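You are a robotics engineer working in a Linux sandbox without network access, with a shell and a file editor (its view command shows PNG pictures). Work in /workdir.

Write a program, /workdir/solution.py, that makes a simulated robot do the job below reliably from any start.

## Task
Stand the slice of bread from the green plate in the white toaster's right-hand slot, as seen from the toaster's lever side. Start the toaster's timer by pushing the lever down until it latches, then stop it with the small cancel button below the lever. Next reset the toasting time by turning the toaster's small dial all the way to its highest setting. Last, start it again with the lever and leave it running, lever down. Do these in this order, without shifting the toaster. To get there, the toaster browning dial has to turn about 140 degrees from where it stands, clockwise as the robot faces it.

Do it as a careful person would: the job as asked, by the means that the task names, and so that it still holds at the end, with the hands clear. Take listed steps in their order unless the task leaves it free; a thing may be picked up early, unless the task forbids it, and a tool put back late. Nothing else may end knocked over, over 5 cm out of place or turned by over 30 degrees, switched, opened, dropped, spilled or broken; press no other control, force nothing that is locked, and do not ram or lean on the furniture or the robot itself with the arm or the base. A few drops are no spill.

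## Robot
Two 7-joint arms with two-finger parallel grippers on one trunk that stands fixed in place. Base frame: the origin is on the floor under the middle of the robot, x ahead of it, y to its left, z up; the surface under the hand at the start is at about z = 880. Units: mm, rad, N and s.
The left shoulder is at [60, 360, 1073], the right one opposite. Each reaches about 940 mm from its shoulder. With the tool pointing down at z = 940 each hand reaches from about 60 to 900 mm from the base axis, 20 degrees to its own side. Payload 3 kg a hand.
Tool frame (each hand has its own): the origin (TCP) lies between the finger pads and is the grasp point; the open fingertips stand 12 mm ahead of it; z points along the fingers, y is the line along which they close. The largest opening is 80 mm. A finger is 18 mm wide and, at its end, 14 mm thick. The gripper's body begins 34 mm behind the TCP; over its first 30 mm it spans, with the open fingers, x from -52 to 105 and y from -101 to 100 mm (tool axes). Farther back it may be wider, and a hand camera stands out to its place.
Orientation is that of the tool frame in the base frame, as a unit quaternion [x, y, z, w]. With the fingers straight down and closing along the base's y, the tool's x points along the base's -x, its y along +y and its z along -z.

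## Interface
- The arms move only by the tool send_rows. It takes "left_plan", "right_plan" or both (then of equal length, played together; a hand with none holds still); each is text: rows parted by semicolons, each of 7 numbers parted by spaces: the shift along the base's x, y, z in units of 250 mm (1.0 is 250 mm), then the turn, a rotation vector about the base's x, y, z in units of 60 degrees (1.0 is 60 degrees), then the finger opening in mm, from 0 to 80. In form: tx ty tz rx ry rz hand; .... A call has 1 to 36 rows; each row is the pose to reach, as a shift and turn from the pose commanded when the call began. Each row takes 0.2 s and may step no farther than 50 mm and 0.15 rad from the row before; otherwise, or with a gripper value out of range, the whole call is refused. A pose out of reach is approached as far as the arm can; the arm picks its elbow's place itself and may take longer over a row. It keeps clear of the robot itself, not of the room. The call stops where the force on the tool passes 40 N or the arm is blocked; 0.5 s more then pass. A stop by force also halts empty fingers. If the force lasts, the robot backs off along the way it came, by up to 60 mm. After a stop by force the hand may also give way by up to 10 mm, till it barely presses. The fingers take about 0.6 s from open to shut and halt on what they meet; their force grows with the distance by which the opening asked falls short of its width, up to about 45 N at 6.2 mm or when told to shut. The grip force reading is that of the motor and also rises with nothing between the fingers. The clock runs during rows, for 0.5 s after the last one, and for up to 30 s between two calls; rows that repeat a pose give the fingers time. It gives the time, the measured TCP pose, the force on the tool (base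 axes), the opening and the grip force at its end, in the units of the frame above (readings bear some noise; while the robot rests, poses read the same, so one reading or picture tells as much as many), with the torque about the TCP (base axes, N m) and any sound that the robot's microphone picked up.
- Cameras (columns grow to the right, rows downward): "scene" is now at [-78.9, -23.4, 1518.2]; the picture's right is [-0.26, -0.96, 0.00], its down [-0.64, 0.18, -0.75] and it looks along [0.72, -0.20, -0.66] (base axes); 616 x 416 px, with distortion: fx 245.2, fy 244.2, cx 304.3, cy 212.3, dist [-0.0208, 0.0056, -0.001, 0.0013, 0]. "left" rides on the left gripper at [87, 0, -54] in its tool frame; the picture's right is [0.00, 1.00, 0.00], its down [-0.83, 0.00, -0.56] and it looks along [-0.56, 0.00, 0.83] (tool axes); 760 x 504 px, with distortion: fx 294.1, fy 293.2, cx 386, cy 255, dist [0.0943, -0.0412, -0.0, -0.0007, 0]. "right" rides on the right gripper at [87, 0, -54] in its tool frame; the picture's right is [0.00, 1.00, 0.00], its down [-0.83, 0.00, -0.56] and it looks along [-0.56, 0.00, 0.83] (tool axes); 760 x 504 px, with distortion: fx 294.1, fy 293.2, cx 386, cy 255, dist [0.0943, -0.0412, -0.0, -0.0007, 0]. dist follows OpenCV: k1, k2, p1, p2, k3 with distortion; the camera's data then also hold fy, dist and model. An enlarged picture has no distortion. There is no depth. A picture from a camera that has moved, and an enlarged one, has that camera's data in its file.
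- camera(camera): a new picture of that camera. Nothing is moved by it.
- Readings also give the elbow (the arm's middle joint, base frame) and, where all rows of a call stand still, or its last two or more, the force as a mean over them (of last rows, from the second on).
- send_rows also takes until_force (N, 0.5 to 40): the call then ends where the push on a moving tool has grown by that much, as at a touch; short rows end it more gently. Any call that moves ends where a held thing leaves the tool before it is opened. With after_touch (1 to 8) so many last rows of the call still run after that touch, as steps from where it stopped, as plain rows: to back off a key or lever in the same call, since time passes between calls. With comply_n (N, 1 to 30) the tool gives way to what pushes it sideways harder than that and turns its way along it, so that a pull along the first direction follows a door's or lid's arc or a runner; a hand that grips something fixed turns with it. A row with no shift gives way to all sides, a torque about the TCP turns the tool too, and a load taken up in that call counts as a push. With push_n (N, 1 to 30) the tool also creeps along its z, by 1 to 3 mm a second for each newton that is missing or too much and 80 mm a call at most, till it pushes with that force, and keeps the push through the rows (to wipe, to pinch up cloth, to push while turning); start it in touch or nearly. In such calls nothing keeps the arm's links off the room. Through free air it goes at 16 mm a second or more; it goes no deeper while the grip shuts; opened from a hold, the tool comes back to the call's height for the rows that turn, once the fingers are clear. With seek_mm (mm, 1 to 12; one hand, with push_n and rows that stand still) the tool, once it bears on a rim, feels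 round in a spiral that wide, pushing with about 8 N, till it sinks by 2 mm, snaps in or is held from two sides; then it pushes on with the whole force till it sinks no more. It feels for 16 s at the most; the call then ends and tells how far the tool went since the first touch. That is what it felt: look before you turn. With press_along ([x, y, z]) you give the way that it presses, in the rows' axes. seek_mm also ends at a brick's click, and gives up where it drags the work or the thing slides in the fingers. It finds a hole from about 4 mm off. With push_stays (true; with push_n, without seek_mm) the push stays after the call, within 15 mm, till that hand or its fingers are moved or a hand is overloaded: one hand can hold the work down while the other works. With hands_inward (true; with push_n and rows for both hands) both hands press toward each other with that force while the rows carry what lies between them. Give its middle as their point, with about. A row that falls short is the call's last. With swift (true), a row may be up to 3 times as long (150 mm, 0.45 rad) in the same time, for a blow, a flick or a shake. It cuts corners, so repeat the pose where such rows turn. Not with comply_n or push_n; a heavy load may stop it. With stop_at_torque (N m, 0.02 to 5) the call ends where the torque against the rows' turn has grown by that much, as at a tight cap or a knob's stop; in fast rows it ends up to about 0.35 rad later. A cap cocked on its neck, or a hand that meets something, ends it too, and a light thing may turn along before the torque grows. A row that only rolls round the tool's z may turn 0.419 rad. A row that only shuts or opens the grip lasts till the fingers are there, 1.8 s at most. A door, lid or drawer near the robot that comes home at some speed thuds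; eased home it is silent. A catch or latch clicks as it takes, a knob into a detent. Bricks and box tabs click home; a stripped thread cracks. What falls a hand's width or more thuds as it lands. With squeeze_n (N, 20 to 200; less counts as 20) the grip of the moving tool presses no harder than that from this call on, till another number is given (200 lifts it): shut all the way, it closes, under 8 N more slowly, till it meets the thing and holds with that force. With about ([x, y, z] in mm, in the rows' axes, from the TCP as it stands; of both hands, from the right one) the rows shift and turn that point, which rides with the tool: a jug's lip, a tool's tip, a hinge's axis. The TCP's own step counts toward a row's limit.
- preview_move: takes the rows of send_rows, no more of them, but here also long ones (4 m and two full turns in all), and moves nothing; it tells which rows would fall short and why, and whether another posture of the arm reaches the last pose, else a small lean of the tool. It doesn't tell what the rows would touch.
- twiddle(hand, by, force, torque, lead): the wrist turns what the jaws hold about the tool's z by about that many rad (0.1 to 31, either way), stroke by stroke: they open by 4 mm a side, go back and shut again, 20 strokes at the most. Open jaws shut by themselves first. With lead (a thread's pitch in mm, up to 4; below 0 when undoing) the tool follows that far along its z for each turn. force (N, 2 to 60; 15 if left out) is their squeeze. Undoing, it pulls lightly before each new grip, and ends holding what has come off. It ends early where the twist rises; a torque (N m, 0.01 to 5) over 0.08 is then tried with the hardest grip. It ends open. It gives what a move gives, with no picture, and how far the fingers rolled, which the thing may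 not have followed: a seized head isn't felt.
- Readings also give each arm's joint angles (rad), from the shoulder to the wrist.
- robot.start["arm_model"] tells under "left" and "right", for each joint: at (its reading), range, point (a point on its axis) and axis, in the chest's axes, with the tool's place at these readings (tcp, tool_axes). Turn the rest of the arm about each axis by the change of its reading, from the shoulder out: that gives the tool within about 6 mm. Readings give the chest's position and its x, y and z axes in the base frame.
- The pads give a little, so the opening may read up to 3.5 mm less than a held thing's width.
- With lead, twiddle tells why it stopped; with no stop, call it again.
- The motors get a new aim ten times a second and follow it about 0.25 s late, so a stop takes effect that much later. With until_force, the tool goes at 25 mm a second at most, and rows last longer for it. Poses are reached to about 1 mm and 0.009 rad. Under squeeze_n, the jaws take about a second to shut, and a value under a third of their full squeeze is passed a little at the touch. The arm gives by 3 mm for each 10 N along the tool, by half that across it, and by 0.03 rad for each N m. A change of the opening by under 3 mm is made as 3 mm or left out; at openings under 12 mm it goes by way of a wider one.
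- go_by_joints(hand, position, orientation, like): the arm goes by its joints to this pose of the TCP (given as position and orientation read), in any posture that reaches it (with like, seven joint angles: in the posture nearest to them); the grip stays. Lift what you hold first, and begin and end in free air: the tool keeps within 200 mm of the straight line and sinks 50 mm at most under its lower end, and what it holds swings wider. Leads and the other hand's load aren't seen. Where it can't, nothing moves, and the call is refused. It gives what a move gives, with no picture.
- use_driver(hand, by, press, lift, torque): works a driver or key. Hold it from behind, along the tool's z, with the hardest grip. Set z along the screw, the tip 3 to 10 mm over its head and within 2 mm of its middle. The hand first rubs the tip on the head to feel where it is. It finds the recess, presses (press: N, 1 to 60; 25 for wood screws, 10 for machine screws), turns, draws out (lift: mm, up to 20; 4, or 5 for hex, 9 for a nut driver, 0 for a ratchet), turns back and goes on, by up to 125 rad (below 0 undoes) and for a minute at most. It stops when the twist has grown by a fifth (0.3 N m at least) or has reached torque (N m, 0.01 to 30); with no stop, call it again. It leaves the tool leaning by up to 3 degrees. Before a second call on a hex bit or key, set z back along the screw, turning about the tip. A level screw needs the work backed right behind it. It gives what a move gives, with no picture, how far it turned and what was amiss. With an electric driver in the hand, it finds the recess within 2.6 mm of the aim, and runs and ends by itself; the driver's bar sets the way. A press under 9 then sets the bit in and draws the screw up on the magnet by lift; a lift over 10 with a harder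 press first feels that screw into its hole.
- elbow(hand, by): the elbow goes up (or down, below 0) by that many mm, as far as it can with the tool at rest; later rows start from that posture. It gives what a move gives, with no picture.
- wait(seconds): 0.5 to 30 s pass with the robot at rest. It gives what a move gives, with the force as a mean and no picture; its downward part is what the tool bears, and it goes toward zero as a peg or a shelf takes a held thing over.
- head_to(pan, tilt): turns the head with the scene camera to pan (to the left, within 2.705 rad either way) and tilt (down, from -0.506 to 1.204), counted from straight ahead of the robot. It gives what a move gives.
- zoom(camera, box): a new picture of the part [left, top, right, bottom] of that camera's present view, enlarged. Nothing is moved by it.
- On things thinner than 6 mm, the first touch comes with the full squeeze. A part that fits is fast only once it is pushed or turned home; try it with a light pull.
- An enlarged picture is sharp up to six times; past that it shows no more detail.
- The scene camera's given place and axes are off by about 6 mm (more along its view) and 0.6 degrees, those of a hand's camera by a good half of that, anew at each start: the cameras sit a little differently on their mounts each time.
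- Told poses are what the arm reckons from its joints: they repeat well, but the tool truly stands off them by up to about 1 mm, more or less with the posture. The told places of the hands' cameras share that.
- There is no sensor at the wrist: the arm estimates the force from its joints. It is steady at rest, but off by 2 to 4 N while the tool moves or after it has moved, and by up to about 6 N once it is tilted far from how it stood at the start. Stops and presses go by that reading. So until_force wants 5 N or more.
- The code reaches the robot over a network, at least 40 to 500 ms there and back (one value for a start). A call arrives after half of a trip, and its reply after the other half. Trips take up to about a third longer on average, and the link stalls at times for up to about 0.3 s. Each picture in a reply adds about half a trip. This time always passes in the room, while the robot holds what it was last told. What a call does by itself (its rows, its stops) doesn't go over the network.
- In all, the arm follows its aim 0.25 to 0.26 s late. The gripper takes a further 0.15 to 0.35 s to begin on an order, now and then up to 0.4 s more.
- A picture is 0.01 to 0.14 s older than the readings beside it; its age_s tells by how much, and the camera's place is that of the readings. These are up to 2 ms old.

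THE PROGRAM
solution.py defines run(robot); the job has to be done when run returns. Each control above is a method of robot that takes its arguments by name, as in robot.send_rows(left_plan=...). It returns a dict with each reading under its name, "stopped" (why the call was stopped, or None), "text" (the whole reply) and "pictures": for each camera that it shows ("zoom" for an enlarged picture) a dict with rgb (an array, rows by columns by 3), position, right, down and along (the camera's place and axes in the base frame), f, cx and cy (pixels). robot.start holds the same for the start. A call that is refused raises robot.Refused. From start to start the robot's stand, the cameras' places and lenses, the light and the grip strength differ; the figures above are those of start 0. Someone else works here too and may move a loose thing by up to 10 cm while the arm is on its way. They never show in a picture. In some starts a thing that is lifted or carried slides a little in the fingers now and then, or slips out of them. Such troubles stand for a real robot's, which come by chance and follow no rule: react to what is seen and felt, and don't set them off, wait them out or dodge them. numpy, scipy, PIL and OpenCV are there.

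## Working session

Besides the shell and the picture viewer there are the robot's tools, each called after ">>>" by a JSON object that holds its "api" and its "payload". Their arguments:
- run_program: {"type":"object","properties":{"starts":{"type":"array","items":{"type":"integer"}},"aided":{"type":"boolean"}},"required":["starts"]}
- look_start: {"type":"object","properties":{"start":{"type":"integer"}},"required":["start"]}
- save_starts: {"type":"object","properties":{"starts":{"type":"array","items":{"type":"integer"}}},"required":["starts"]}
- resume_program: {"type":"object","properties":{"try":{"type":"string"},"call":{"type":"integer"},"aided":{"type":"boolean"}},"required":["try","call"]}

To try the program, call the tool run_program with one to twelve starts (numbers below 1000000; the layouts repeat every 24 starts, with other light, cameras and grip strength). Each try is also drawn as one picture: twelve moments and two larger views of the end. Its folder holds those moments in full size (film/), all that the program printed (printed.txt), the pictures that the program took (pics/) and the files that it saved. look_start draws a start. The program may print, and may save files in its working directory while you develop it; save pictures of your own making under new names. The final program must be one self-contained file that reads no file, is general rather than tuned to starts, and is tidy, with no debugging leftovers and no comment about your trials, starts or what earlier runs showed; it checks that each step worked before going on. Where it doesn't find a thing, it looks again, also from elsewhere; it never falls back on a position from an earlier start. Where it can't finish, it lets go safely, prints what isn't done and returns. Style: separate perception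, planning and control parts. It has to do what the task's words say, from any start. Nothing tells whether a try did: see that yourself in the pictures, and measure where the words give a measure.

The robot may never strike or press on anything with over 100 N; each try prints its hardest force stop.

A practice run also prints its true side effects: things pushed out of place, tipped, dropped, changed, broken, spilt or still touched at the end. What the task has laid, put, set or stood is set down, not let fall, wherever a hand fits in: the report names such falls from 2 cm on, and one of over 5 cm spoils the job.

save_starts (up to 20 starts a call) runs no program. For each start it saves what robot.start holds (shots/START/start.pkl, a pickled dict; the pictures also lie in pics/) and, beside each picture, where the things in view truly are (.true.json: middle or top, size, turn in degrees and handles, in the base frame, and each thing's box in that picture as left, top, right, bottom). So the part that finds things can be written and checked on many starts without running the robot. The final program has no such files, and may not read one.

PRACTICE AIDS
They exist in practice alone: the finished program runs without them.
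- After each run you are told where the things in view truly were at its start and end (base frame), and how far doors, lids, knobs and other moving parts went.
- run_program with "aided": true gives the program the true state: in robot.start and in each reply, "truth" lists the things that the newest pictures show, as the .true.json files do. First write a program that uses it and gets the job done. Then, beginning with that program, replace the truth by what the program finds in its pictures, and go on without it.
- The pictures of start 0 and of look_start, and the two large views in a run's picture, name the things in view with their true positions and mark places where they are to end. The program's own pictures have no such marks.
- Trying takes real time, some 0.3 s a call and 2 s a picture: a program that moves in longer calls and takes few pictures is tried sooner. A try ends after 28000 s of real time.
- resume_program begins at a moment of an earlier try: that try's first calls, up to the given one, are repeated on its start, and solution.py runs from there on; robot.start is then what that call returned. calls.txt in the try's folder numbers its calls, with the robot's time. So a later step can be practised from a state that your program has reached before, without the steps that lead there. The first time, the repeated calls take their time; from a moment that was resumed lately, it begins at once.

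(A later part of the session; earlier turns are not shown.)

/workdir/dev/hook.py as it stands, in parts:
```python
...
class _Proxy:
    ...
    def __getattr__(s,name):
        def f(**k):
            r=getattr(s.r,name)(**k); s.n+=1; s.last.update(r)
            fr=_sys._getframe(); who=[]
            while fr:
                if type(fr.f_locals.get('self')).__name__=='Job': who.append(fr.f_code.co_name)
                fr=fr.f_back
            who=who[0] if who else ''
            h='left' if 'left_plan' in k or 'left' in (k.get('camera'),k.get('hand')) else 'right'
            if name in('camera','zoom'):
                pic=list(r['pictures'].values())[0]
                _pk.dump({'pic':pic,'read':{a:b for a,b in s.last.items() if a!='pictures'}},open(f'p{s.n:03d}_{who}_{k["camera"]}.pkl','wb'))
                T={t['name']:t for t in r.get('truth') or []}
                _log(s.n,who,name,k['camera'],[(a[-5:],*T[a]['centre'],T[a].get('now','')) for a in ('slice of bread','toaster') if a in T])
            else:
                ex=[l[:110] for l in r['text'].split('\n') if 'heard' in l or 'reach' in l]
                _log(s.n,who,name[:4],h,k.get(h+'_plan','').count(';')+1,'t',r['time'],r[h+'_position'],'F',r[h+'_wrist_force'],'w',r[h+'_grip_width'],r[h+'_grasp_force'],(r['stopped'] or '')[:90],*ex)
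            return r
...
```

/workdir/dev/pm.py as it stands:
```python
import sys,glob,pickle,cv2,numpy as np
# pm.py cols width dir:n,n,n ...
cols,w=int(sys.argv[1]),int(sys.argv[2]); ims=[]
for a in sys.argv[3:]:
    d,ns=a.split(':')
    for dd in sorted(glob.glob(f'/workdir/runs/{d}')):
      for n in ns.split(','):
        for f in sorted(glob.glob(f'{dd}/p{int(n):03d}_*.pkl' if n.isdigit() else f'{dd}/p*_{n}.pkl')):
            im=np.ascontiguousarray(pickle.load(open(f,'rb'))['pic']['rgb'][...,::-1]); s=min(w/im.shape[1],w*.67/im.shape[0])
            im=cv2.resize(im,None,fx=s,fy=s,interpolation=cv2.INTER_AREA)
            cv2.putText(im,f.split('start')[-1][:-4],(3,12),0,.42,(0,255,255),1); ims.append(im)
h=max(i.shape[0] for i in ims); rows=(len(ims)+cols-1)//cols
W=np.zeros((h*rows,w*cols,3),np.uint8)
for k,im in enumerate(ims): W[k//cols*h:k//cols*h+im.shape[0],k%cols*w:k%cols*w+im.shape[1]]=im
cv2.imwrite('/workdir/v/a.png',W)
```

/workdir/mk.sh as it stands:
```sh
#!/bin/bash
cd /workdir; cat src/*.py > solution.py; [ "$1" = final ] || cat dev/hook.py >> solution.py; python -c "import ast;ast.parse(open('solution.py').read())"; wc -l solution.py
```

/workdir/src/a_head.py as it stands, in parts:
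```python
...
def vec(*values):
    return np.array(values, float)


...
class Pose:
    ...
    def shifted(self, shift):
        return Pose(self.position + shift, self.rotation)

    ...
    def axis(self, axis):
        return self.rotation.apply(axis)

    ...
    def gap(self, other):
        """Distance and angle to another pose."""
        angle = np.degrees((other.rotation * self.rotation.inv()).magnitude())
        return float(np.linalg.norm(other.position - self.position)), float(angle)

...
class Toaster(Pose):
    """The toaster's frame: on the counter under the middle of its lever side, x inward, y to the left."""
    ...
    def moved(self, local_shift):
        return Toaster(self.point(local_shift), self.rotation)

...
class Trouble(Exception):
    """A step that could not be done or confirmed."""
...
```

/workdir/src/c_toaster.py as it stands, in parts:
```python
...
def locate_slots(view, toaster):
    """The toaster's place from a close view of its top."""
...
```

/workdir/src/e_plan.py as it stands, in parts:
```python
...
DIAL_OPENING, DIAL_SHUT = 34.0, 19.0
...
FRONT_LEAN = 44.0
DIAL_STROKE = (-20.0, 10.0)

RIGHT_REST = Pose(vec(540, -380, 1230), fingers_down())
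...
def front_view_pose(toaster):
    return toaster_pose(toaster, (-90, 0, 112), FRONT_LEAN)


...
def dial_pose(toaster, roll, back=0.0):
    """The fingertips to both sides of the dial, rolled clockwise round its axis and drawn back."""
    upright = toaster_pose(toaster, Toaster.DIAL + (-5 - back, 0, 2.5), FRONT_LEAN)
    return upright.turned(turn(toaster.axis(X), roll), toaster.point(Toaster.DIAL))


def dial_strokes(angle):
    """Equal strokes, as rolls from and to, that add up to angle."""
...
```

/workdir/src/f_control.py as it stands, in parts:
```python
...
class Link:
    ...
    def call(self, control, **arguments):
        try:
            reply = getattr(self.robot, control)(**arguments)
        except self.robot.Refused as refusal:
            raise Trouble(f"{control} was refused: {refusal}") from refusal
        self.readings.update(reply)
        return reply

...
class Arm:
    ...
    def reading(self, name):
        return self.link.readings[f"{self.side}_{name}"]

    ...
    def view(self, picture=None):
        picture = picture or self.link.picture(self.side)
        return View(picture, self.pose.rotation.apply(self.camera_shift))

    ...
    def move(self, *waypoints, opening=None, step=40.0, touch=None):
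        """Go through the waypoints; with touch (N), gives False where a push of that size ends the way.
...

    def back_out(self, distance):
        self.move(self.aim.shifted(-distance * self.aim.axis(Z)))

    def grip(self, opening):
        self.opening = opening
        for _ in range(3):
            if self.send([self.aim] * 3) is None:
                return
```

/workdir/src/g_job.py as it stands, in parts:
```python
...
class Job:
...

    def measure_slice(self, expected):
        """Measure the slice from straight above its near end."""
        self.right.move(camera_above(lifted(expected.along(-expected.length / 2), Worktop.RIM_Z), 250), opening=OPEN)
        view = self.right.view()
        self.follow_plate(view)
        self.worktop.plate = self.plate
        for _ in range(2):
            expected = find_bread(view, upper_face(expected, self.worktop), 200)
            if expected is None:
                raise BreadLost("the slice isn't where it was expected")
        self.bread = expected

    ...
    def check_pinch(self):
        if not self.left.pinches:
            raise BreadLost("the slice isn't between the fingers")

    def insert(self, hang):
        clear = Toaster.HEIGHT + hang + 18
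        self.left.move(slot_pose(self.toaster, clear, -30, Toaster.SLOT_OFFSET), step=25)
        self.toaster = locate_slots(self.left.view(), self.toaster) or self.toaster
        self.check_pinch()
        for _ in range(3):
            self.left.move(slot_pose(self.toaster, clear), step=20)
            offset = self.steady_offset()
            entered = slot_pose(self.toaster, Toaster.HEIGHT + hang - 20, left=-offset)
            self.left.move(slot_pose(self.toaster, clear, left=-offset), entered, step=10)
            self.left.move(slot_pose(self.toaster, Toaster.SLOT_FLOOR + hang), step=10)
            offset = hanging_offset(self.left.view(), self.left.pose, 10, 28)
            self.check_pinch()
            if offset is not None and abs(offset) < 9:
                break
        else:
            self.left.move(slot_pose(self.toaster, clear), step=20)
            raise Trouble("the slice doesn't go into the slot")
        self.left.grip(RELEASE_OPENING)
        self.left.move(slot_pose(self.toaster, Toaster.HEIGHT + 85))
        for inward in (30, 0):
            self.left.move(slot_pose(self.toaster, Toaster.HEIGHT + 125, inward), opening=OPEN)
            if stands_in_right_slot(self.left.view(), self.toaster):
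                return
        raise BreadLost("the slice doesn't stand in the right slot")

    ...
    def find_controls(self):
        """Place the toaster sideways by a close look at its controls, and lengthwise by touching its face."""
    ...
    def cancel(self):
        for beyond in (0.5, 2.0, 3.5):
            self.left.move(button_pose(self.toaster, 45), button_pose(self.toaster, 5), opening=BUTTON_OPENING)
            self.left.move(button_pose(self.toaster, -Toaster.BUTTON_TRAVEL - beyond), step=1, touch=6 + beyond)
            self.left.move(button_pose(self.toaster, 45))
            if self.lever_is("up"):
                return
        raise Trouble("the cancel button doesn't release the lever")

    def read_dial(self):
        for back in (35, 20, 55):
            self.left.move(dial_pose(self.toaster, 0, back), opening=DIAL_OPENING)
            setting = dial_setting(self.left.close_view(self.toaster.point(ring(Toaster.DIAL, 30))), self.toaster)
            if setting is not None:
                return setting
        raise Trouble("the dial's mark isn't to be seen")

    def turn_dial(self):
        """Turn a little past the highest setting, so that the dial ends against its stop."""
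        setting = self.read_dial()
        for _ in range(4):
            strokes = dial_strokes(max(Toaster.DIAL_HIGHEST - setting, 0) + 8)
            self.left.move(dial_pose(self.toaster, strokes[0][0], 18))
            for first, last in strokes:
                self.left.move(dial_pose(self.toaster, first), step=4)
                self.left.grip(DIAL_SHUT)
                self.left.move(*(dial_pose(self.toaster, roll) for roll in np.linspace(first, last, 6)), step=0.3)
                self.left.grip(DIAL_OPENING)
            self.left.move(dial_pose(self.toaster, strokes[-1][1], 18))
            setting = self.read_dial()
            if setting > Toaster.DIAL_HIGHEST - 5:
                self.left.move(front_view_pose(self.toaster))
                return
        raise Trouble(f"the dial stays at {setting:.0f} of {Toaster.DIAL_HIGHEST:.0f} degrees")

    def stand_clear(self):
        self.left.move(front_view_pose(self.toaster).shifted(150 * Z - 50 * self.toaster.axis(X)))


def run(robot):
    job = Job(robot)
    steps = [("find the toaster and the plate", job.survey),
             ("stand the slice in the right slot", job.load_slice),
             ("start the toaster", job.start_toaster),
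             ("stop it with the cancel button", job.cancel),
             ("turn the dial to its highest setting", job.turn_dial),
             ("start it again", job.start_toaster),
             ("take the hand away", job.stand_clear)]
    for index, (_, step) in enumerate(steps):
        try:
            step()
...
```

```bash
cd /workdir; python - <<'E'
def sub(p,*pairs):
    s=open(p).read()
    for a,b in pairs:
        assert s.count(a)==1,(p,a,s.count(a)); s=s.replace(a,b)
    open(p,'w').write(s)
sub('src/c_toaster.py',('MINS','0.14'))
sub('src/e_plan.py',('DIAL_STROKE = (-20.0, 10.0)\n','DIAL_LEAN = 41.0\nDIAL_STROKE = (-14.0, 15.0)\nDIAL_ELBOW_Z = 1190.0\n'),
 ('(-5 - back, 0, 2.5), FRONT_LEAN)','(-5 - back, 0, 2.5), DIAL_LEAN)'))
sub('src/f_control.py',('''    def back_out(self''','''    def lower_elbow(self, height):
        excess = self.reading("elbow")[2] - height
        if excess > 15:
            self.link.call("elbow", hand=self.side, by=-excess)

    def back_out(self'''))
sub('src/g_job.py',
('''    def measure_slice(self''','''    def follow_toaster(self):
        """Keep the toaster's place, taken with nothing in the way, unless it has clearly moved."""
        seen = locate_slots(self.left.view(), self.toaster)
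        if seen and seen.gap(self.toaster)[0] > 7:
            self.toaster = seen

    def measure_slice(self'''),
('''        self.toaster = locate_slots(self.left.view(), self.toaster) or self.toaster
        self.check_pinch()''','''        self.follow_toaster()
        self.check_pinch()'''),
('''            self.toaster = locate_slots(self.left.view(), self.toaster) or self.toaster
''','''            self.follow_toaster()
'''),
('for beyond in (0.5, 2.0, 3.5)','for beyond in (1.0, 2.5, 4.0)'))
s=open('src/g_job.py').read()
old=s[s.index('    def turn_dial'):s.index('    def stand_clear')]
new='''    def turn_dial(self):
        """Turn a little past the highest setting, so that the dial ends against its stop.

        The elbow goes down first; with it up, the wrist has no room left to roll."""
        self.left.lower_elbow(DIAL_ELBOW_Z)
        setting = self.read_dial()
        for _ in range(5):
            if not self.stroke_dial(dial_strokes(max(Toaster.DIAL_HIGHEST - setting, 0) + 12)):
                self.left.move(front_view_pose(self.toaster))
                self.find_controls()
                self.left.lower_elbow(DIAL_ELBOW_Z)
            setting = self.read_dial()
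            if setting > Toaster.DIAL_HIGHEST - 5:
                self.left.move(front_view_pose(self.toaster))
                return
        raise Trouble(f"the dial stays at {setting:.0f} of {Toaster.DIAL_HIGHEST:.0f} degrees")

    def stroke_dial(self, strokes):
        """Grip, roll and let go for each stroke, then draw back; gives False where the hand met something."""
        free = True
        for first, last in strokes:
            free = self.left.move(dial_pose(self.toaster, first), step=4, touch=12)
            if free:
                self.left.grip(DIAL_SHUT)
                rolls = np.linspace(first, last, 6)
                free = self.left.move(*(dial_pose(self.toaster, roll) for roll in rolls), step=0.3, touch=15)
                self.left.grip(DIAL_OPENING)
            if not free:
                break
        self.left.move(self.left.aim.shifted(self.toaster.axis(vec(-22, 0, 4))))
        return free

'''
open('src/g_job.py','w').write(s.replace(old,new))
s=open('dev/hook.py').read()
s=s.replace("(r['stopped'] or '')[:90],*ex)","(r['stopped'] or '')[:90],*ex,*([r['left_elbow'][2],r['left_joint angles'][5:],r['left_wrist_torque'][0]] if 'dial' in who else []))")
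open('dev/hook.py','w').write(s)
E
./mk.sh
```

```text
1196 solution.py
```

>>> {"api": "run_program", "payload": {"starts": [14,16,17], "aided": true}}

```text
start 14: the program ran to its end; ended at 202 s after 107 calls; force stops 0; side effects: none; picture: runs/015_start14/film.png
truly, at the start (base frame, mm): slice of bread middle [516.0, -109.0, 898.0]; toaster lever middle [771.0, 60.0, 1006.0], slid to -0.0 (shut 0.0, open 76.0); toaster cancel button middle [665.0, 90.0, 918.0], slid to -0.0 (shut 0.0, open 2.0); toaster browning dial middle [662.0, 30.0, 918.0], turned to 100.0 degrees (shut 0.0, open 250.0); little oven temperature dial middle [633.0, 269.0, 1072.0], turned to -0.0 degrees (shut 0.0, open 270.0); little oven timer dial middle [633.0, 269.0, 974.0], turned to 0.0 degrees (shut 0.0, open 270.0); milk feeding bottle middle [630.0, -300.0, 939.0], turned -90.0 degrees; yoghurt milk glass middle [675.0, -219.0, 911.0], turned 90.0 degrees; yoghurt maker cover middle [840.0, -210.0, 994.0], turned -90.0 degrees; painted plate middle [515.0, -110.0, 892.0], turned 90.0 degrees; yoghurt maker button middle [741.0, -210.0, 896.0], slid to -0.0 (shut 0.0, open 3.0); lamb cube middle [520.0, -388.0, 902.0], turned 110.0 degrees; bay drawer middle [941.0, -164.0, 1332.0], slid to -0.0 (shut 0.0, open 105.0); little oven door middle [647.0, 489.0, 1023.0], turned to -0.0 degrees (shut 0.0, open 88.0); lamb cube middle [480.0, -410.0, 902.0], turned 130.0 degrees; lamb cube middle [520.0, -432.0, 902.0], turned 90.0 degrees
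truly, at the end (base frame, mm): toaster lever middle [771.0, 60.0, 931.0], slid to 75.4 (shut 0.0, open 76.0); toaster cancel button middle [665.0, 90.0, 918.0], slid to -0.0 (shut 0.0, open 2.0); toaster browning dial middle [662.0, 30.0, 918.0], turned to 249.9 degrees (shut 0.0, open 250.0); little oven timer dial middle [633.0, 269.0, 974.0], turned to 0.0 degrees (shut 0.0, open 270.0); painted plate middle [515.0, -110.0, 892.0], turned 90.0 degrees; milk feeding bottle middle [630.0, -300.0, 939.0], turned -90.0 degrees; toaster middle [802.0, 60.0, 975.0], turned -90.0 degrees; lamb cube middle [520.0, -388.0, 902.0], turned 110.0 degrees; lamb cube middle [520.0, -432.0, 902.0], turned 90.0 degrees; lamb cube middle [480.0, -410.0, 902.0], turned 130.0 degrees; painted plate middle [505.0, -410.0, 892.0], turned 90.0 degrees; yoghurt milk glass middle [675.0, -219.0, 911.0], turned 90.0 degrees; fennel drawer middle [941.0, -364.0, 1332.0], slid to -0.0 (shut 0.0, open 105.0); yoghurt maker cover middle [840.0, -210.0, 994.0], turned -90.0 degrees; yoghurt maker button middle [741.0, -210.0, 896.0], slid to -0.0 (shut 0.0, open 3.0); mastic drawer middle [941.0, -464.0, 1332.0], slid to -0.0 (shut 0.0, open 105.0)
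truly, parts that move: toaster lever slides from 0 (shut) to 76 (open) mm: -0 at the start, -0 to 75.5 on the way, 75.4 at the end; toaster cancel button slides from 0 (shut) to 2 (open) mm: -0 at the start, -0 to 2 on the way, -0 at the end; toaster browning dial turns from 0 (shut) to 250 (open) degrees: 100 at the start, 99.9 to 250 on the way, 249.9 at the end; little oven temperature dial turns from 0 (shut) to 270 (open) degrees: -0 at the start, -0 to -0 on the way, -0 at the end; little oven timer dial turns from 0 (shut) to 270 (open) degrees: 0 at the start, 0 to 0 on the way, 0 at the end; yoghurt maker button slides from 0 (shut) to 3 (open) mm: -0 at the start, -0 to -0 on the way, -0 at the end; bay drawer slides from 0 (shut) to 105 (open) mm: -0 at the start, -0 to -0 on the way, -0 at the end; little oven door turns from 0 (shut) to 88 (open) degrees: -0 at the start, -0 to -0 on the way, -0 at the end
Done: the slice is in the right slot and the toaster runs at its highest setting.

start 16: the program ran to its end; ended at 313 s after 195 calls; force stops 0; side effects: none; picture: runs/015_start16/film.png
truly, at the start (base frame, mm): slice of bread middle [516.0, -110.0, 898.0]; toaster lever middle [771.0, 60.0, 1006.0], slid to -0.0 (shut 0.0, open 76.0); toaster cancel button middle [665.0, 90.0, 918.0], slid to -0.0 (shut 0.0, open 2.0); toaster browning dial middle [662.0, 30.0, 918.0], turned to 100.0 degrees (shut 0.0, open 250.0); little oven temperature dial middle [633.0, 269.0, 1072.0], turned to -0.0 degrees (shut 0.0, open 270.0); little oven timer dial middle [633.0, 269.0, 974.0], turned to 0.0 degrees (shut 0.0, open 270.0); little oven door middle [647.0, 489.0, 1023.0], turned to -0.0 degrees (shut 0.0, open 88.0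); painted plate middle [515.0, -110.0, 892.0], turned 90.0 degrees; milk feeding bottle middle [630.0, -300.0, 939.0], turned -90.0 degrees; clove drawer middle [941.0, -64.0, 1332.0], slid to -0.0 (shut 0.0, open 105.0); yoghurt milk glass middle [675.0, -219.0, 911.0], turned 90.0 degrees
truly, at the end (base frame, mm): toaster lever middle [771.0, 59.0, 931.0], slid to 75.4 (shut 0.0, open 76.0); toaster cancel button middle [665.0, 89.0, 918.0], slid to -0.0 (shut 0.0, open 2.0); toaster browning dial middle [662.0, 29.0, 918.0], turned to 250.0 degrees (shut 0.0, open 250.0); little oven temperature dial middle [633.0, 269.0, 1072.0], turned to -0.0 degrees (shut 0.0, open 270.0); little oven timer dial middle [633.0, 269.0, 974.0], turned to 0.0 degrees (shut 0.0, open 270.0); painted plate middle [515.0, -110.0, 892.0], turned 90.0 degrees; milk feeding bottle middle [630.0, -300.0, 939.0], turned -90.0 degrees; toaster middle [802.0, 60.0, 975.0], turned -90.0 degrees; lamb cube middle [520.0, -388.0, 902.0], turned 110.0 degrees; lamb cube middle [520.0, -432.0, 902.0], turned 90.0 degrees; lamb cube middle [480.0, -410.0, 902.0], turned 130.0 degrees; painted plate middle [505.0, -410.0, 892.0], turned 90.0 degrees; yoghurt milk glass middle [675.0, -219.0, 911.0], turned 90.0 degrees; fennel drawer middle [941.0, -364.0, 1332.0], slid to -0.0 (shut 0.0, open 105.0); yoghurt maker cover middle [840.0, -210.0, 994.0], turned -90.0 degrees; mastic drawer middle [941.0, -464.0, 1332.0], slid to -0.0 (shut 0.0, open 105.0)
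truly, parts that move: toaster lever slides from 0 (shut) to 76 (open) mm: -0 at the start, -0 to 75.6 on the way, 75.4 at the end; toaster cancel button slides from 0 (shut) to 2 (open) mm: -0 at the start, -0 to 2 on the way, -0 at the end; toaster browning dial turns from 0 (shut) to 250 (open) degrees: 100 at the start, 100 to 250 on the way, 250 at the end; little oven temperature dial turns from 0 (shut) to 270 (open) degrees: -0 at the start, -0 to -0 on the way, -0 at the end; little oven timer dial turns from 0 (shut) to 270 (open) degrees: 0 at the start, 0 to 0 on the way, 0 at the end; little oven door turns from 0 (shut) to 88 (open) degrees: -0 at the start, -0 to -0 on the way, -0 at the end; clove drawer slides from 0 (shut) to 105 (open) mm: -0 at the start, -0 to -0 on the way, -0 at the end; fennel drawer slides from 0 (shut) to 105 (open) mm: -0 at the start, -0 to -0 on the way, -0 at the end
Done: the slice is in the right slot and the toaster runs at its highest setting.

start 17: the program ran to its end; ended at 192 s after 108 calls; force stops 0; side effects: none; picture: runs/015_start17/film.png
truly, at the start (base frame, mm): slice of bread middle [516.0, -110.0, 898.0]; toaster lever middle [771.0, 60.0, 1006.0], slid to -0.0 (shut 0.0, open 76.0); toaster cancel button middle [665.0, 90.0, 918.0], slid to -0.0 (shut 0.0, open 2.0); toaster browning dial middle [662.0, 30.0, 918.0], turned to 100.0 degrees (shut 0.0, open 250.0); little oven temperature dial middle [633.0, 269.0, 1072.0], turned to -0.0 degrees (shut 0.0, open 270.0); little oven timer dial middle [633.0, 269.0, 974.0], turned to 0.0 degrees (shut 0.0, open 270.0); milk feeding bottle middle [630.0, -300.0, 939.0], turned -90.0 degrees; painted plate middle [515.0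, -110.0, 892.0], turned 90.0 degrees; little oven door middle [647.0, 489.0, 1023.0], turned to -0.0 degrees (shut 0.0, open 88.0); yoghurt milk glass middle [675.0, -219.0, 911.0], turned 90.0 degrees; bay drawer middle [941.0, -164.0, 1332.0], slid to -0.0 (shut 0.0, open 105.0); yoghurt maker cover middle [840.0, -210.0, 994.0], turned -90.0 degrees; clove drawer middle [941.0, -64.0, 1332.0], slid to -0.0 (shut 0.0, open 105.0); lamb cube middle [520.0, -388.0, 902.0], turned 110.0 degrees; yoghurt maker button middle [741.0, -210.0, 896.0], slid to -0.0 (shut 0.0, open 3.0)
truly, at the end (base frame, mm): toaster lever middle [771.0, 60.0, 931.0], slid to 75.4 (shut 0.0, open 76.0); toaster cancel button middle [665.0, 90.0, 918.0], slid to -0.0 (shut 0.0, open 2.0); toaster browning dial middle [662.0, 30.0, 918.0], turned to 250.0 degrees (shut 0.0, open 250.0); little oven temperature dial middle [633.0, 269.0, 1072.0], turned to -0.0 degrees (shut 0.0, open 270.0); little oven timer dial middle [633.0, 269.0, 974.0], turned to 0.0 degrees (shut 0.0, open 270.0); painted plate middle [515.0, -110.0, 892.0], turned 90.0 degrees; milk feeding bottle middle [630.0, -300.0, 939.0], turned -90.0 degrees; toaster middle [802.0, 60.0, 975.0], turned -90.0 degrees; lamb cube middle [520.0, -388.0, 902.0], turned 110.0 degrees; lamb cube middle [520.0, -432.0, 902.0], turned 90.0 degrees; lamb cube middle [480.0, -410.0, 902.0], turned 130.0 degrees; painted plate middle [505.0, -410.0, 892.0], turned 90.0 degrees; yoghurt milk glass middle [675.0, -219.0, 911.0], turned 90.0 degrees; fennel drawer middle [941.0, -364.0, 1332.0], slid to -0.0 (shut 0.0, open 105.0); yoghurt maker cover middle [840.0, -210.0, 994.0], turned -90.0 degrees; mastic drawer middle [941.0,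 -464.0, 1332.0], slid to -0.0 (shut 0.0, open 105.0)
truly, parts that move: toaster lever slides from 0 (shut) to 76 (open) mm: -0 at the start, -0 to 75.5 on the way, 75.4 at the end; toaster cancel button slides from 0 (shut) to 2 (open) mm: -0 at the start, -0 to 2 on the way, -0 at the end; toaster browning dial turns from 0 (shut) to 250 (open) degrees: 100 at the start, 99.8 to 250 on the way, 250 at the end; little oven temperature dial turns from 0 (shut) to 270 (open) degrees: -0 at the start, -0 to -0 on the way, -0 at the end; little oven timer dial turns from 0 (shut) to 270 (open) degrees: 0 at the start, 0 to 0 on the way, 0 at the end; little oven door turns from 0 (shut) to 88 (open) degrees: -0 at the start, -0 to -0 on the way, -0 at the end; bay drawer slides from 0 (shut) to 105 (open) mm: -0 at the start, -0 to -0 on the way, -0 at the end; clove drawer slides from 0 (shut) to 105 (open) mm: -0 at the start, -0 to -0 on the way, -0 at the end
Done: the slice is in the right slot and the toaster runs at its highest setting.
```

```bash
cd /workdir; grep -v "^   > \(find_plate\|overh\)" runs/015_start16/log.txt | sed -n '/pick_up/,$p' | cut -c1-200 | sed -e 's/the force on the tool changed by as much as was asked.*/TOUCH/' -e 's/send left//' | head -120; grep -h dial_setting runs/015*/log.txt
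```

```text
28 pick_up  2 t 48.6 [343.9, -115.7, 918.4] F [-1.6, -0.6, -0.9] w 37.8 0.2 
29 slice_unmoved camera right [('bread', 427.0, -125.0, 906.0, ''), ('aster', 802.0, 60.0, 975.0, '')]
   > still_lies True
30 pick_up  10 t 51.4 [384.5, -133.7, 913.1] F [-1.1, -0.9, -0.9] w 37.8 0.0 
31 pick_up send right 12 t 54.4 [540.5, -380.4, 1229.7] F [-2.5, -0.1, 0.7] w 79.8 0.1 
32 pick_up  3 t 55.7 [384.5, -133.6, 913.0] F [-0.4, -0.9, -0.3] w 5.0 1.8 stopped in row 2 (left hand): the held thing left the tool; the commanded pose is now the 
33 pick_up  3 t 56.9 [384.5, -133.6, 913.0] F [-0.4, -0.9, -0.3] w 4.8 1.4 
34 pick_up  17 t 61.2 [480.7, -115.8, 1018.5] F [-0.2, 2.0, -0.1] w 4.8 0.9 
35 pick_up  16 t 65.0 [480.9, -116.3, 1119.9] F [0.1, 1.9, -0.1] w 4.8 0.6 
36 let_go  3 t 66.6 [480.7, -116.1, 1119.6] F [-2.5, 2.6, -0.8] w 37.8 0.1  heard: thud
37 let_go  3 t 67.8 [446.6, -116.2, 1169.7] F [0.5, 1.0, -0.3] w 37.8 0.0 
38 rest send right 1 t 68.6 [540.3, -380.1, 1229.7] F [-0.1, 0.1, -0.4] w 79.8 0.1 
39 rest  14 t 72.1 [389.9, 250.0, 1189.7] F [-0.8, 1.1, 0.7] w 80.0 0.1 
40 find_slice send right 12 t 75.1 [489.8, -110.6, 1113.8] F [-1.1, -1.2, 0.3] w 79.8 0.0 
41 find_slice camera right [('bread', 475.0, -53.0, 905.0, ''), ('aster', 802.0, 60.0, 975.0, '')]
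   > find_counter_edge (array([ 400.2, -110. ,  880. ]), array([ 1., -0.,  0.]))
   > find_bread bread [476.7 -49.7 898. ] yaw 0.9 113x121
42 slide_to_ledge send right 12 t 78.7 [540.6, -380.1, 1230.0] F [-1.7, 1.4, -0.9] w 79.8 0.1 
43 slide_to_ledge go_b left 1 t 82.4 [331.9, -14.2, 1049.8] F [-1.2, 0.6, -3.5] w 80.0 0.0 
44 slide_to_ledge  5 t 84.0 [302.3, -44.1, 924.8] F [-1.2, 0.0, -0.1] w 38.2 0.1 
45 measure_slice send right 14 t 87.4 [494.3, -50.8, 1084.2] F [-2.0, 0.9, 0.0] w 79.8 0.1 
46 measure_slice camera right [('bread', 475.0, -53.0, 905.0, ''), ('aster', 802.0, 60.0, 975.0, '')]
   > find_bread bread [477.8 -52.4 909.9] yaw 0.1 106x112
   > find_bread bread [477.9 -52.4 909.2] yaw 0.2 108x112
47 push send right 5 t 89.4 [553.1, -52.1, 986.0] F [-1.5, 0.1, 0.2] w 23.5 0.1 
48 slice_unmoved camera right [('bread', 475.0, -53.0, 905.0, ''), ('aster', 802.0, 60.0, 975.0, '')]
   > still_lies True
49 push send right 2 t 90.5 [554.0, -52.6, 935.5] F [-0.6, 0.9, 0.2] w 23.5 0.0 
50 push send right 16 t 94.3 [506.5, -52.0, 912.3] F [-1.9, 0.4, 0.0] w 23.5 0.0 
51 push send right 3 t 95.5 [514.8, -52.7, 982.1] F [-0.8, -0.2, -0.5] w 23.5 0.0 
52 measure_slice send right 5 t 97.1 [463.3, -53.1, 1084.3] F [0.5, -0.3, -0.4] w 79.8 0.0 
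53 measure_slice camera right [('bread', 449.0, -59.0, 907.0, ''), ('aster', 802.0, 60.0, 975.0, '')]
   > find_bread bread [450.3 -57.8 912. ] yaw 8.0 113x113
   > find_bread bread [450.3 -57.8 911.2] yaw 7.9 113x112
54 push send right 5 t 99.0 [527.9, -47.5, 984.3] F [-2.2, -0.9, 1.0] w 24.4 0.1 
55 slice_unmoved camera right [('bread', 449.0, -59.0, 907.0, ''), ('aster', 802.0, 60.0, 975.0, '')]
   > still_lies True
56 push send right 2 t 100.2 [528.0, -47.6, 934.7] F [-0.7, 1.0, 0.3] w 24.4 0.0 
57 push send right 11 t 102.9 [502.5, -50.9, 912.6] F [-1.7, 0.5, -1.2] w 24.4 0.0 
58 push send right 3 t 104.1 [510.1, -50.5, 982.9] F [-1.9, 0.9, 0.7] w 24.4 0.2 
59 measure_slice send right 5 t 105.7 [455.3, -68.1, 1084.0] F [-1.2, -0.3, 0.0] w 80.0 0.0 
60 measure_slice camera right [('bread', 445.0, -63.0, 907.0, ''), ('aster', 802.0, 60.0, 975.0, '')]
   > find_bread bread [445.4 -61.5 911.8] yaw 12.2 114x114
   > find_bread bread [445.  -61.5 911.4] yaw 12.4 112x112
61 push send right 5 t 107.7 [521.3, -44.6, 984.0] F [0.3, 0.1, -0.3] w 24.6 0.0 
62 slice_unmoved camera right [('bread', 445.0, -63.0, 907.0, ''), ('aster', 802.0, 60.0, 975.0, '')]
   > still_lies True
63 push send right 2 t 108.8 [521.6, -44.9, 934.5] F [-0.4, 0.5, -0.3] w 24.6 0.1 
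64 push send right 10 t 111.5 [496.9, -50.3, 913.2] F [-1.0, -0.3, 0.3] w 24.6 0.1 
65 push send right 3 t 112.9 [505.1, -50.1, 982.9] F [-1.5, 0.6, -0.8] w 24.6 0.1 
66 measure_slice send right 5 t 114.5 [452.1, -75.9, 1083.8] F [-1.8, 1.6, -1.8] w 79.8 0.0 
67 measure_slice camera right [('bread', 441.0, -67.0, 907.0, ''), ('aster', 802.0, 60.0, 975.0, '')]
   > find_bread bread [441.4 -65.5 911.9] yaw 16.7 114x114
   > find_bread bread [441.7 -65.4 911.4] yaw 16.4 110x112
68 push send right 5 t 116.4 [515.5, -43.9, 984.7] F [-1.0, 0.5, -0.3] w 24.1 0.2 
69 slice_unmoved camera right [('bread', 441.0, -67.0, 907.0, ''), ('aster', 802.0, 60.0, 975.0, '')]
   > still_lies True
70 push send right 2 t 117.5 [515.3, -43.7, 934.4] F [0.6, 0.7, -1.8] w 24.1 0.1 
71 push send right 11 t 120.3 [490.7, -51.1, 913.1] F [-0.2, 1.2, 0.6] w 24.1 0.2 
72 push send right 3 t 121.5 [499.1, -51.0, 983.1] F [-2.7, 0.9, -0.6] w 24.1 0.0 
73 measure_slice send right 5 t 123.1 [450.0, -84.4, 1084.0] F [-1.6, 0.9, -0.7] w 80.0 0.1 
74 measure_slice camera right [('bread', 436.0, -71.0, 906.0, ''), ('aster', 802.0, 60.0, 975.0, '')]
   > find_bread bread [438.9 -69.4 911.7] yaw 19.0 107x113
   > find_bread bread [439.1 -69.8 911.3] yaw 19.2 107x113
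75 push send right 5 t 125.1 [510.8, -45.0, 984.7] F [-2.0, 0.5, -0.5] w 23.7 0.1 
76 slice_unmoved camera right [('bread', 436.0, -71.0, 906.0, ''), ('aster', 802.0, 60.0, 975.0, '')]
   > still_lies True
77 push send right 2 t 126.2 [511.1, -44.8, 934.2] F [-1.8, 0.5, 0.1] w 23.7 0.1 
78 push send right 11 t 129.0 [484.9, -53.8, 913.1] F [-0.7, -0.2, -0.9] w 23.7 0.0 
79 push send right 3 t 130.2 [493.3, -54.0, 983.4] F [-1.9, 1.1, -2.3] w 23.7 0.0 
80 measure_slice send right 5 t 131.8 [448.9, -92.7, 1084.1] F [-1.8, -0.9, -2.1] w 79.6 0.1 
81 measure_slice camera right [('bread', 430.0, -74.0, 906.0, ''), ('aster', 802.0, 60.0, 975.0, '')]
   > find_bread bread [431.8 -72.8 912.2] yaw 22.0 109x114
   > find_bread bread [431.7 -72.9 912.1] yaw 21.8 109x114
82 push send right 5 t 133.8 [503.5, -45.1, 984.5] F [-2.1, 1.5, 1.4] w 24.4 0.1 
83 slice_unmoved camera right [('bread', 430.0, -74.0, 906.0, ''), ('aster', 802.0, 60.0, 975.0, '')]
   > still_lies True
84 push send right 2 t 134.9 [503.5, -45.5, 934.7] F [-1.7, 1.6, 2.5] w 24.4 0.1 
85 push send right 9 t 137.3 [485.1, -51.7, 913.9] F [-2.1, 1.0, 0.5] w 24.4 0.0 
86 push send right 3 t 138.5 [493.7, -52.1, 984.6] F [-1.0, -0.1, -0.8] w 24.4 0.0 
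87 measure_slice send right 5 t 140.1 [449.5, -95.6, 1083.8] F [-0.4, 0.5, 0.9] w 80.0 0.2 
88 measure_slice camera right [('bread', 430.0, -74.0, 906.0, ''), ('aster', 802.0, 60.0, 975.0, '')]
   > find_bread bread [431.8 -72.9 912. ] yaw 21.7 109x114
   > find_bread bread [431.4 -72.9 912.2] yaw 22.0 110x114
89 push send right 5 t 142.1 [503.1, -45.4, 984.7] F [-1.5, -0.6, -1.0] w 23.9 0.0 
90 slice_unmoved camera right [('bread', 430.0, -74.0, 906.0, ''), ('aster', 802.0, 60.0, 975.0, '')]
   > still_lies True
91 push send right 2 t 143.2 [503.4, -45.1, 934.8] F [0.4, 0.3, -0.3] w 23.9 0.1 
92 push send right 9 t 145.6 [485.9, -51.1, 913.7] F [0.5, 0.0, 0.4] w 23.9 0.0 
93 push send right 3 t 146.8 [494.5, -51.5, 983.5] F [-1.6, -0.9, -1.3] w 23.9 0.1 
94 measure_slice send right 5 t 148.5 [449.0, -95.7, 1084.0] F [-2.4, 1.0, -0.9] w 80.0 0.1 
95 measure_slice camera right [('bread', 430.0, -74.0, 906.0, ''), ('aster', 802.0, 60.0, 975.0, '')]
   > find_bread bread [432.  -73.1 912. ] yaw 20.1 106x114
   > find_bread bread [432.  -73.1 911.9] yaw 20.1 105x114
96 push send right 5 t 150.5 [502.1, -47.8, 984.1] F [-2.0, -0.2, -1.6] w 23.9 0.0 
97 slice_unmoved camera right [('bread', 430.0, -74.0, 906.0, ''), ('aster', 802.0, 60.0, 975.0, '')]
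   > still_lies True
98 push send right 2 t 151.6 [502.2, -47.8, 934.1] F [-0.9, 0.5, 0.5] w 23.9 0.0 
99 push send right 10 t 154.2 [482.6, -55.2, 913.8] F [-1.2, 1.0, -0.4] w 23.9 0.1 
100 push send right 3 t 155.4 [490.1, -55.4, 983.4] F [-2.1, -0.3, -0.9] w 23.9 0.1 
101 let_go  3 t 156.6 [302.3, -43.5, 924.9] F [-0.4, -1.9, -3.4] w 38.2 0.0 
102 let_go  3 t 157.8 [245.7, -22.7, 925.3] F [1.0, -1.9, -2.3] w 38.2 0.0 
103 let_go send right 4 t 159.1 [490.2, -55.1, 1084.5] F [-1.5, 1.3, -1.4] w 23.9 0.0 
104 rest send right 14 t 162.8 [539.5, -380.6, 1229.8] F [-1.3, 0.6, -0.7] w 80.0 0.0 
105 rest  33 t 170.0 [390.3, 249.7, 1190.2] F [0.8, -0.4, 0.8] w 80.0 0.0 
106 find_slice send right 12 t 173.0 [490.0, -109.7, 1113.5] F [-2.2, -1.7, -1.1] w 80.0 0.1 
107 find_slice camera right [('bread', 428.0, -75.0, 906.0, ''), ('aster', 802.0, 60.0, 975.0, '')]
   > find_counter_edge (array([ 397.9, -109.3,  880. ]), array([1., 0., 0.]))
   > find_bread bread [429.6 -71.9 898. ] yaw 24.1 111x119
108 slide_to_ledge send right 12 t 176.8 [539.3, -380.7, 1229.5] F [-1.7, 0.8, -0.7] w 80.0 0.1 
109 slide_to_ledge go_b left 1 t 179.9 [328.3, -41.8, 1049.5] F [-2.0, -1.3, -3.8] w 80.0 0.0 
110 slide_to_ledge  5 t 181.4 [298.0, -72.1, 924.7] F [-1.7, 2.9, 0.3] w 38.2 0.0 
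111 measure_slice send right 13 t 184.6 [452.5, -95.0, 1083.8] F [-0.6, -1.0, 0.2] w 80.0 0.0 
112 measure_slice camera right [('bread', 428.0, -75.0, 906.0, ''), ('aster', 802.0, 60.0, 975.0, '')]
   > find_bread bread [429.1 -72.8 912.8] yaw 23.3 110x112
   > find_bread bread [429.1 -72.8 912.7] yaw 23.4 111x112
   > pinch_pose pose [387.  -91.  912.4]
113 pick_up  3 t 186.2 [343.5, -82.4, 916.7] F [-1.6, -0.5, 0.0] w 38.2 0.1 
114 slice_unmoved camera right [('bread', 428.0, -75.0, 906.0, ''), ('aster', 802.0, 60.0, 975.0, '')]
   > still_lies True
   > dial_setting 99.0
   > dial_setting 254.0
   > dial_setting 93.0
   > dial_setting 254.0
   > dial_setting 98.0
   > dial_setting 253.0
```

```bash
cd /workdir; for r in runs/00[5-9]_* runs/01*_*; do [ -f $r/log.txt ] && echo "$r: $(grep -o ' w [0-9]\.[0-9] [0-9.]*' $r/log.txt | awk '$2>0.5{printf "%s/%s ",$2,$3}' | cut -c1-150)"; done | grep -v ': $'; ls runs | head -30 | tr '\n' ' '; ls runs/010_start1; sed -n '/^113 /,/^135 /p' runs/015_start16/log.txt | cut -c1-150
```

```text
runs/010_start1: 5.1/3.4 4.8/2.3 4.8/2.6 4.8/2.4 4.8/2.9 4.8/2.3 
runs/010_start10: 5.5/3.5 5.1/2.7 5.1/2.3 5.1/2.6 5.1/2.3 5.1/2.6 
runs/010_start2: 5.0/4.6 4.6/3.0 4.6/2.5 4.6/2.3 4.6/2.9 4.6/2.1 
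runs/010_start3: 5.5/3.6 5.1/2.8 4.9/2.6 4.9/2.3 4.9/2.3 4.9/2.1 
runs/010_start4: 5.0/4.0 4.6/3.4 4.6/2.6 4.6/2.4 4.6/2.4 4.6/2.5 
runs/010_start5: 5.0/3.7 4.6/2.9 4.6/2.7 4.6/2.5 4.6/2.7 4.6/1.8 
runs/010_start6: 5.5/3.5 5.1/2.9 5.0/2.6 5.0/2.7 5.0/3.1 5.0/2.5 
runs/010_start7: 5.0/4.2 4.7/2.7 4.7/2.6 4.7/2.1 4.7/2.9 4.7/2.7 
runs/010_start8: 5.3/3.6 4.9/2.2 4.9/2.9 4.9/2.4 4.9/2.5 4.9/2.7 
runs/010_start9: 5.4/3.9 5.1/2.8 5.1/2.1 5.1/2.7 5.1/3.0 5.1/2.6 
runs/012_start11: 4.8/0.0 4.8/0.0 4.8/0.1 4.8/0.1 4.8/0.0 
runs/013_start11: 6.1/3.4 5.5/1.7 5.5/1.9 5.5/2.3 5.5/2.3 
runs/013_start12: 4.5/4.6 4.8/2.2 4.8/1.3 4.8/1.9 4.8/2.5 4.8/1.9 
runs/013_start13: 5.3/2.5 5.1/2.1 5.1/2.0 5.1/2.0 5.1/1.6 5.1/2.5 
runs/013_start18: 5.8/3.4 5.2/2.7 5.2/2.2 5.2/2.1 5.2/2.1 
runs/014_start14: 5.5/3.5 5.1/1.2 5.3/1.3 5.3/1.0 5.3/1.4 5.3/1.1 5.3/1.3 5.3/1.6 
runs/014_start15: 5.2/3.7 4.9/3.1 4.9/2.2 4.6/2.7 4.6/2.9 4.6/2.2 4.6/2.7 4.6/2.0 
runs/014_start16: 4.8/1.3 4.6/1.4 4.6/1.4 4.6/1.9 4.6/0.8 4.6/0.4 4.6/1.3 4.6/1.0 4.6/1.5 4.6/1.1 
runs/015_start14: 5.7/3.9 5.3/2.1 5.3/2.1 5.3/2.0 5.3/1.8 5.3/1.9 5.3/2.4 
runs/015_start16: 5.0/1.8 4.8/1.4 4.8/0.9 4.8/0.6 5.7/3.2 5.2/1.8 5.2/2.1 5.2/2.0 5.2/2.1 5.2/2.0 5.2/1.7 
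runs/015_start17: 5.7/4.2 4.9/0.3 5.3/0.8 5.3/1.5 5.3/1.5 5.3/1.4 5.3/0.8 5.3/1.1 
003_start0 004_start0 005_start0 006_start0 007_start0 008_start0 009_start0 010_start1 010_start10 010_start2 010_start3 010_start4 010_start5 010_start6 010_start7 010_start8 010_start9 011_start11 011_start12 012_start11 013_start11 013_start12 013_start13 013_start18 014_start14 014_start15 014_start16 015_start14 015_start16 015_start17 calls.txt
film
film.png
log.txt
pics
printed.txt
solution.py
113 pick_up send left 3 t 186.2 [343.5, -82.4, 916.7] F [-1.6, -0.5, 0.0] w 38.2 0.1 
114 slice_unmoved camera right [('bread', 428.0, -75.0, 906.0, ''), ('aster', 802.0, 60.0, 975.0, '')]
   > still_lies True
115 pick_up send left 10 t 189.1 [387.0, -91.3, 912.6] F [-3.3, -1.1, -2.7] w 38.2 0.0 
116 pick_up send right 13 t 192.3 [539.6, -380.5, 1229.6] F [-2.7, 1.3, 0.1] w 80.0 0.1 
117 pick_up send left 3 t 194.1 [386.8, -91.2, 912.5] F [-1.5, -0.7, -0.8] w 5.7 3.2 
118 pick_up send left 17 t 198.6 [481.6, -49.8, 1023.6] F [-1.9, 2.2, -1.3] w 5.2 1.8 
119 pick_up send left 14 t 202.0 [481.2, -50.2, 1119.7] F [-1.2, 1.9, -1.0] w 5.2 2.1 
   > overhang 29.150642858624565
120 insert send left 13 t 205.2 [637.1, 59.3, 1193.8] F [0.3, -0.8, 0.5] w 5.2 2.0 
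121 follow_toaster camera left [('bread', 640.0, 59.0, 1144.0, ''), ('aster', 802.0, 60.0, 975.0, '')]
   > locate_slots toaster [667.9  60.6] -1.2
122 insert send left 12 t 208.9 [791.7, 29.9, 1193.5] F [-2.3, -0.2, 0.4] w 5.2 2.1 
123 steady_offset camera left [('bread', 795.0, 30.0, 1145.0, ''), ('aster', 802.0, 60.0, 975.0, '')]
   > hanging_offset -3.5
124 steady_offset camera left [('bread', 795.0, 32.0, 1145.0, ''), ('aster', 802.0, 60.0, 975.0, '')]
   > hanging_offset -1.0
125 steady_offset camera left [('bread', 795.0, 29.0, 1145.0, ''), ('aster', 802.0, 60.0, 975.0, '')]
   > hanging_offset -4.0
126 steady_offset camera left [('bread', 795.0, 31.0, 1145.0, ''), ('aster', 802.0, 60.0, 975.0, '')]
   > hanging_offset -2.0
127 steady_offset camera left [('bread', 795.0, 31.0, 1145.0, ''), ('aster', 802.0, 60.0, 975.0, '')]
   > hanging_offset -2.0
128 insert send left 6 t 211.4 [792.3, 33.0, 1155.9] F [-1.2, 0.9, -0.3] w 5.2 2.0 
129 insert send left 8 t 213.6 [791.7, 30.9, 1105.0] F [-2.5, 2.0, 0.6] w 5.2 1.7 
130 insert camera left [('bread', 795.0, 31.0, 1056.0, ''), ('aster', 802.0, 60.0, 975.0, '')]
   > hanging_offset -3.0
131 insert send left 3 t 215.7 [791.7, 30.9, 1105.3] F [-2.5, 2.0, 0.9] w 60.1 0.1 
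132 insert send left 2 t 216.7 [791.7, 30.9, 1154.8] F [-1.0, -0.1, -0.3] w 60.1 0.2 
133 insert send left 4 t 218.1 [696.8, 30.7, 1194.9] F [-0.4, -0.6, 0.9] w 80.0 0.0 
134 insert camera left [('bread', 798.0, 25.0, 1050.0, ''), ('aster', 802.0, 60.0, 975.0, '')]
   > stands_in_right_slot True
135 find_controls send left 4 t 219.6 [616.7, 59.5, 1225.0] F [-1.3, 1.5, 0.4] w 80.0 0.0 
```

```bash
cd /workdir; grep -n -i "pinch\|slant\|depth\|overhang\|grip(" runs/010_start1/solution.py | head -30; for r in runs/010_start1 runs/010_start3 runs/01[345]_*; do echo $r; grep -h "pinch_pose\|overhang" $r/log.txt | tail -4 | tr '\n' ' ' | cut -c1-200; echo; grep -h "slice_unmoved\|measure_slice camera" $r/log.txt | tail -1 | cut -c1-100; done; python dev/pm.py 3 500 015_start17:steady_offset_left 015_start14:steady_offset_left 014_start16:38 014_start14:39 014_start15:steady_offset_left
```

```text
runs/010_start1

runs/010_start3

runs/013_start11
   > overhang -55.04420433514025    > overhang 27.131152694309378    > overhang 27.131152694309378    > pinch_pose pose [384.6 -82.6 911.3] 

runs/013_start12
   > overhang -52.52455350209743    > overhang 26.683410780771737    > overhang 26.683410780771737    > pinch_pose pose [ 386.6 -134.1  910.8] 

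runs/013_start13
   > overhang -55.935464978976825    > overhang 28.266563164687625    > overhang 28.266563164687625    > pinch_pose pose [384.8 -85.  911.1] 

runs/013_start18
   > overhang 24.05439949433105    > overhang 32.53266208619954    > overhang 32.53266208619954    > pinch_pose pose [ 387.1 -131.2  911.2] 

runs/014_start14
   > overhang 32.89315480945129    > overhang 32.89315480945129    > pinch_pose pose [ 383.9 -134.2  912.5]    > overhang 32.89315480945129 

29 slice_unmoved camera right [('bread', 429.0, -125.0, 906.0, ''), ('aster', 802.0, 60.0, 975.0, ''
runs/014_start15
   > overhang 33.27577460239229    > overhang 33.27577460239229    > pinch_pose pose [384.8 -85.5 912.6]    > overhang 33.27577460239229 

29 slice_unmoved camera right [('bread', 428.0, -76.0, 906.0, ''), ('aster', 802.0, 110.0, 975.0, ''
runs/014_start16
   > overhang 34.86843700581653    > overhang 34.86843700581653    > pinch_pose pose [ 384.3 -133.3  912.9]    > overhang 34.86843700581653 

29 slice_unmoved camera right [('bread', 426.0, -125.0, 906.0, ''), ('aster', 802.0, 60.0, 975.0, ''
runs/015_start14
   > overhang 33.93574662108665    > overhang 33.93574662108665    > pinch_pose pose [ 384.3 -136.2  912.7]    > overhang 33.93574662108665 

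29 slice_unmoved camera right [('bread', 429.0, -126.0, 906.0, ''), ('aster', 802.0, 60.0, 975.0, ''
runs/015_start16
   > overhang 29.150642858624565    > overhang 29.150642858624565    > pinch_pose pose [387.  -91.  912.4]    > overhang 29.150642858624565 

114 slice_unmoved camera right [('bread', 428.0, -75.0, 906.0, ''), ('aster', 802.0, 60.0, 975.0, ''
runs/015_start17
   > overhang 32.919716998930085    > overhang 32.919716998930085    > pinch_pose pose [ 384.9 -133.7  912.7]    > overhang 32.919716998930085 

29 slice_unmoved camera right [('bread', 429.0, -125.0, 906.0, ''), ('aster', 802.0, 60.0, 975.0, ''
```

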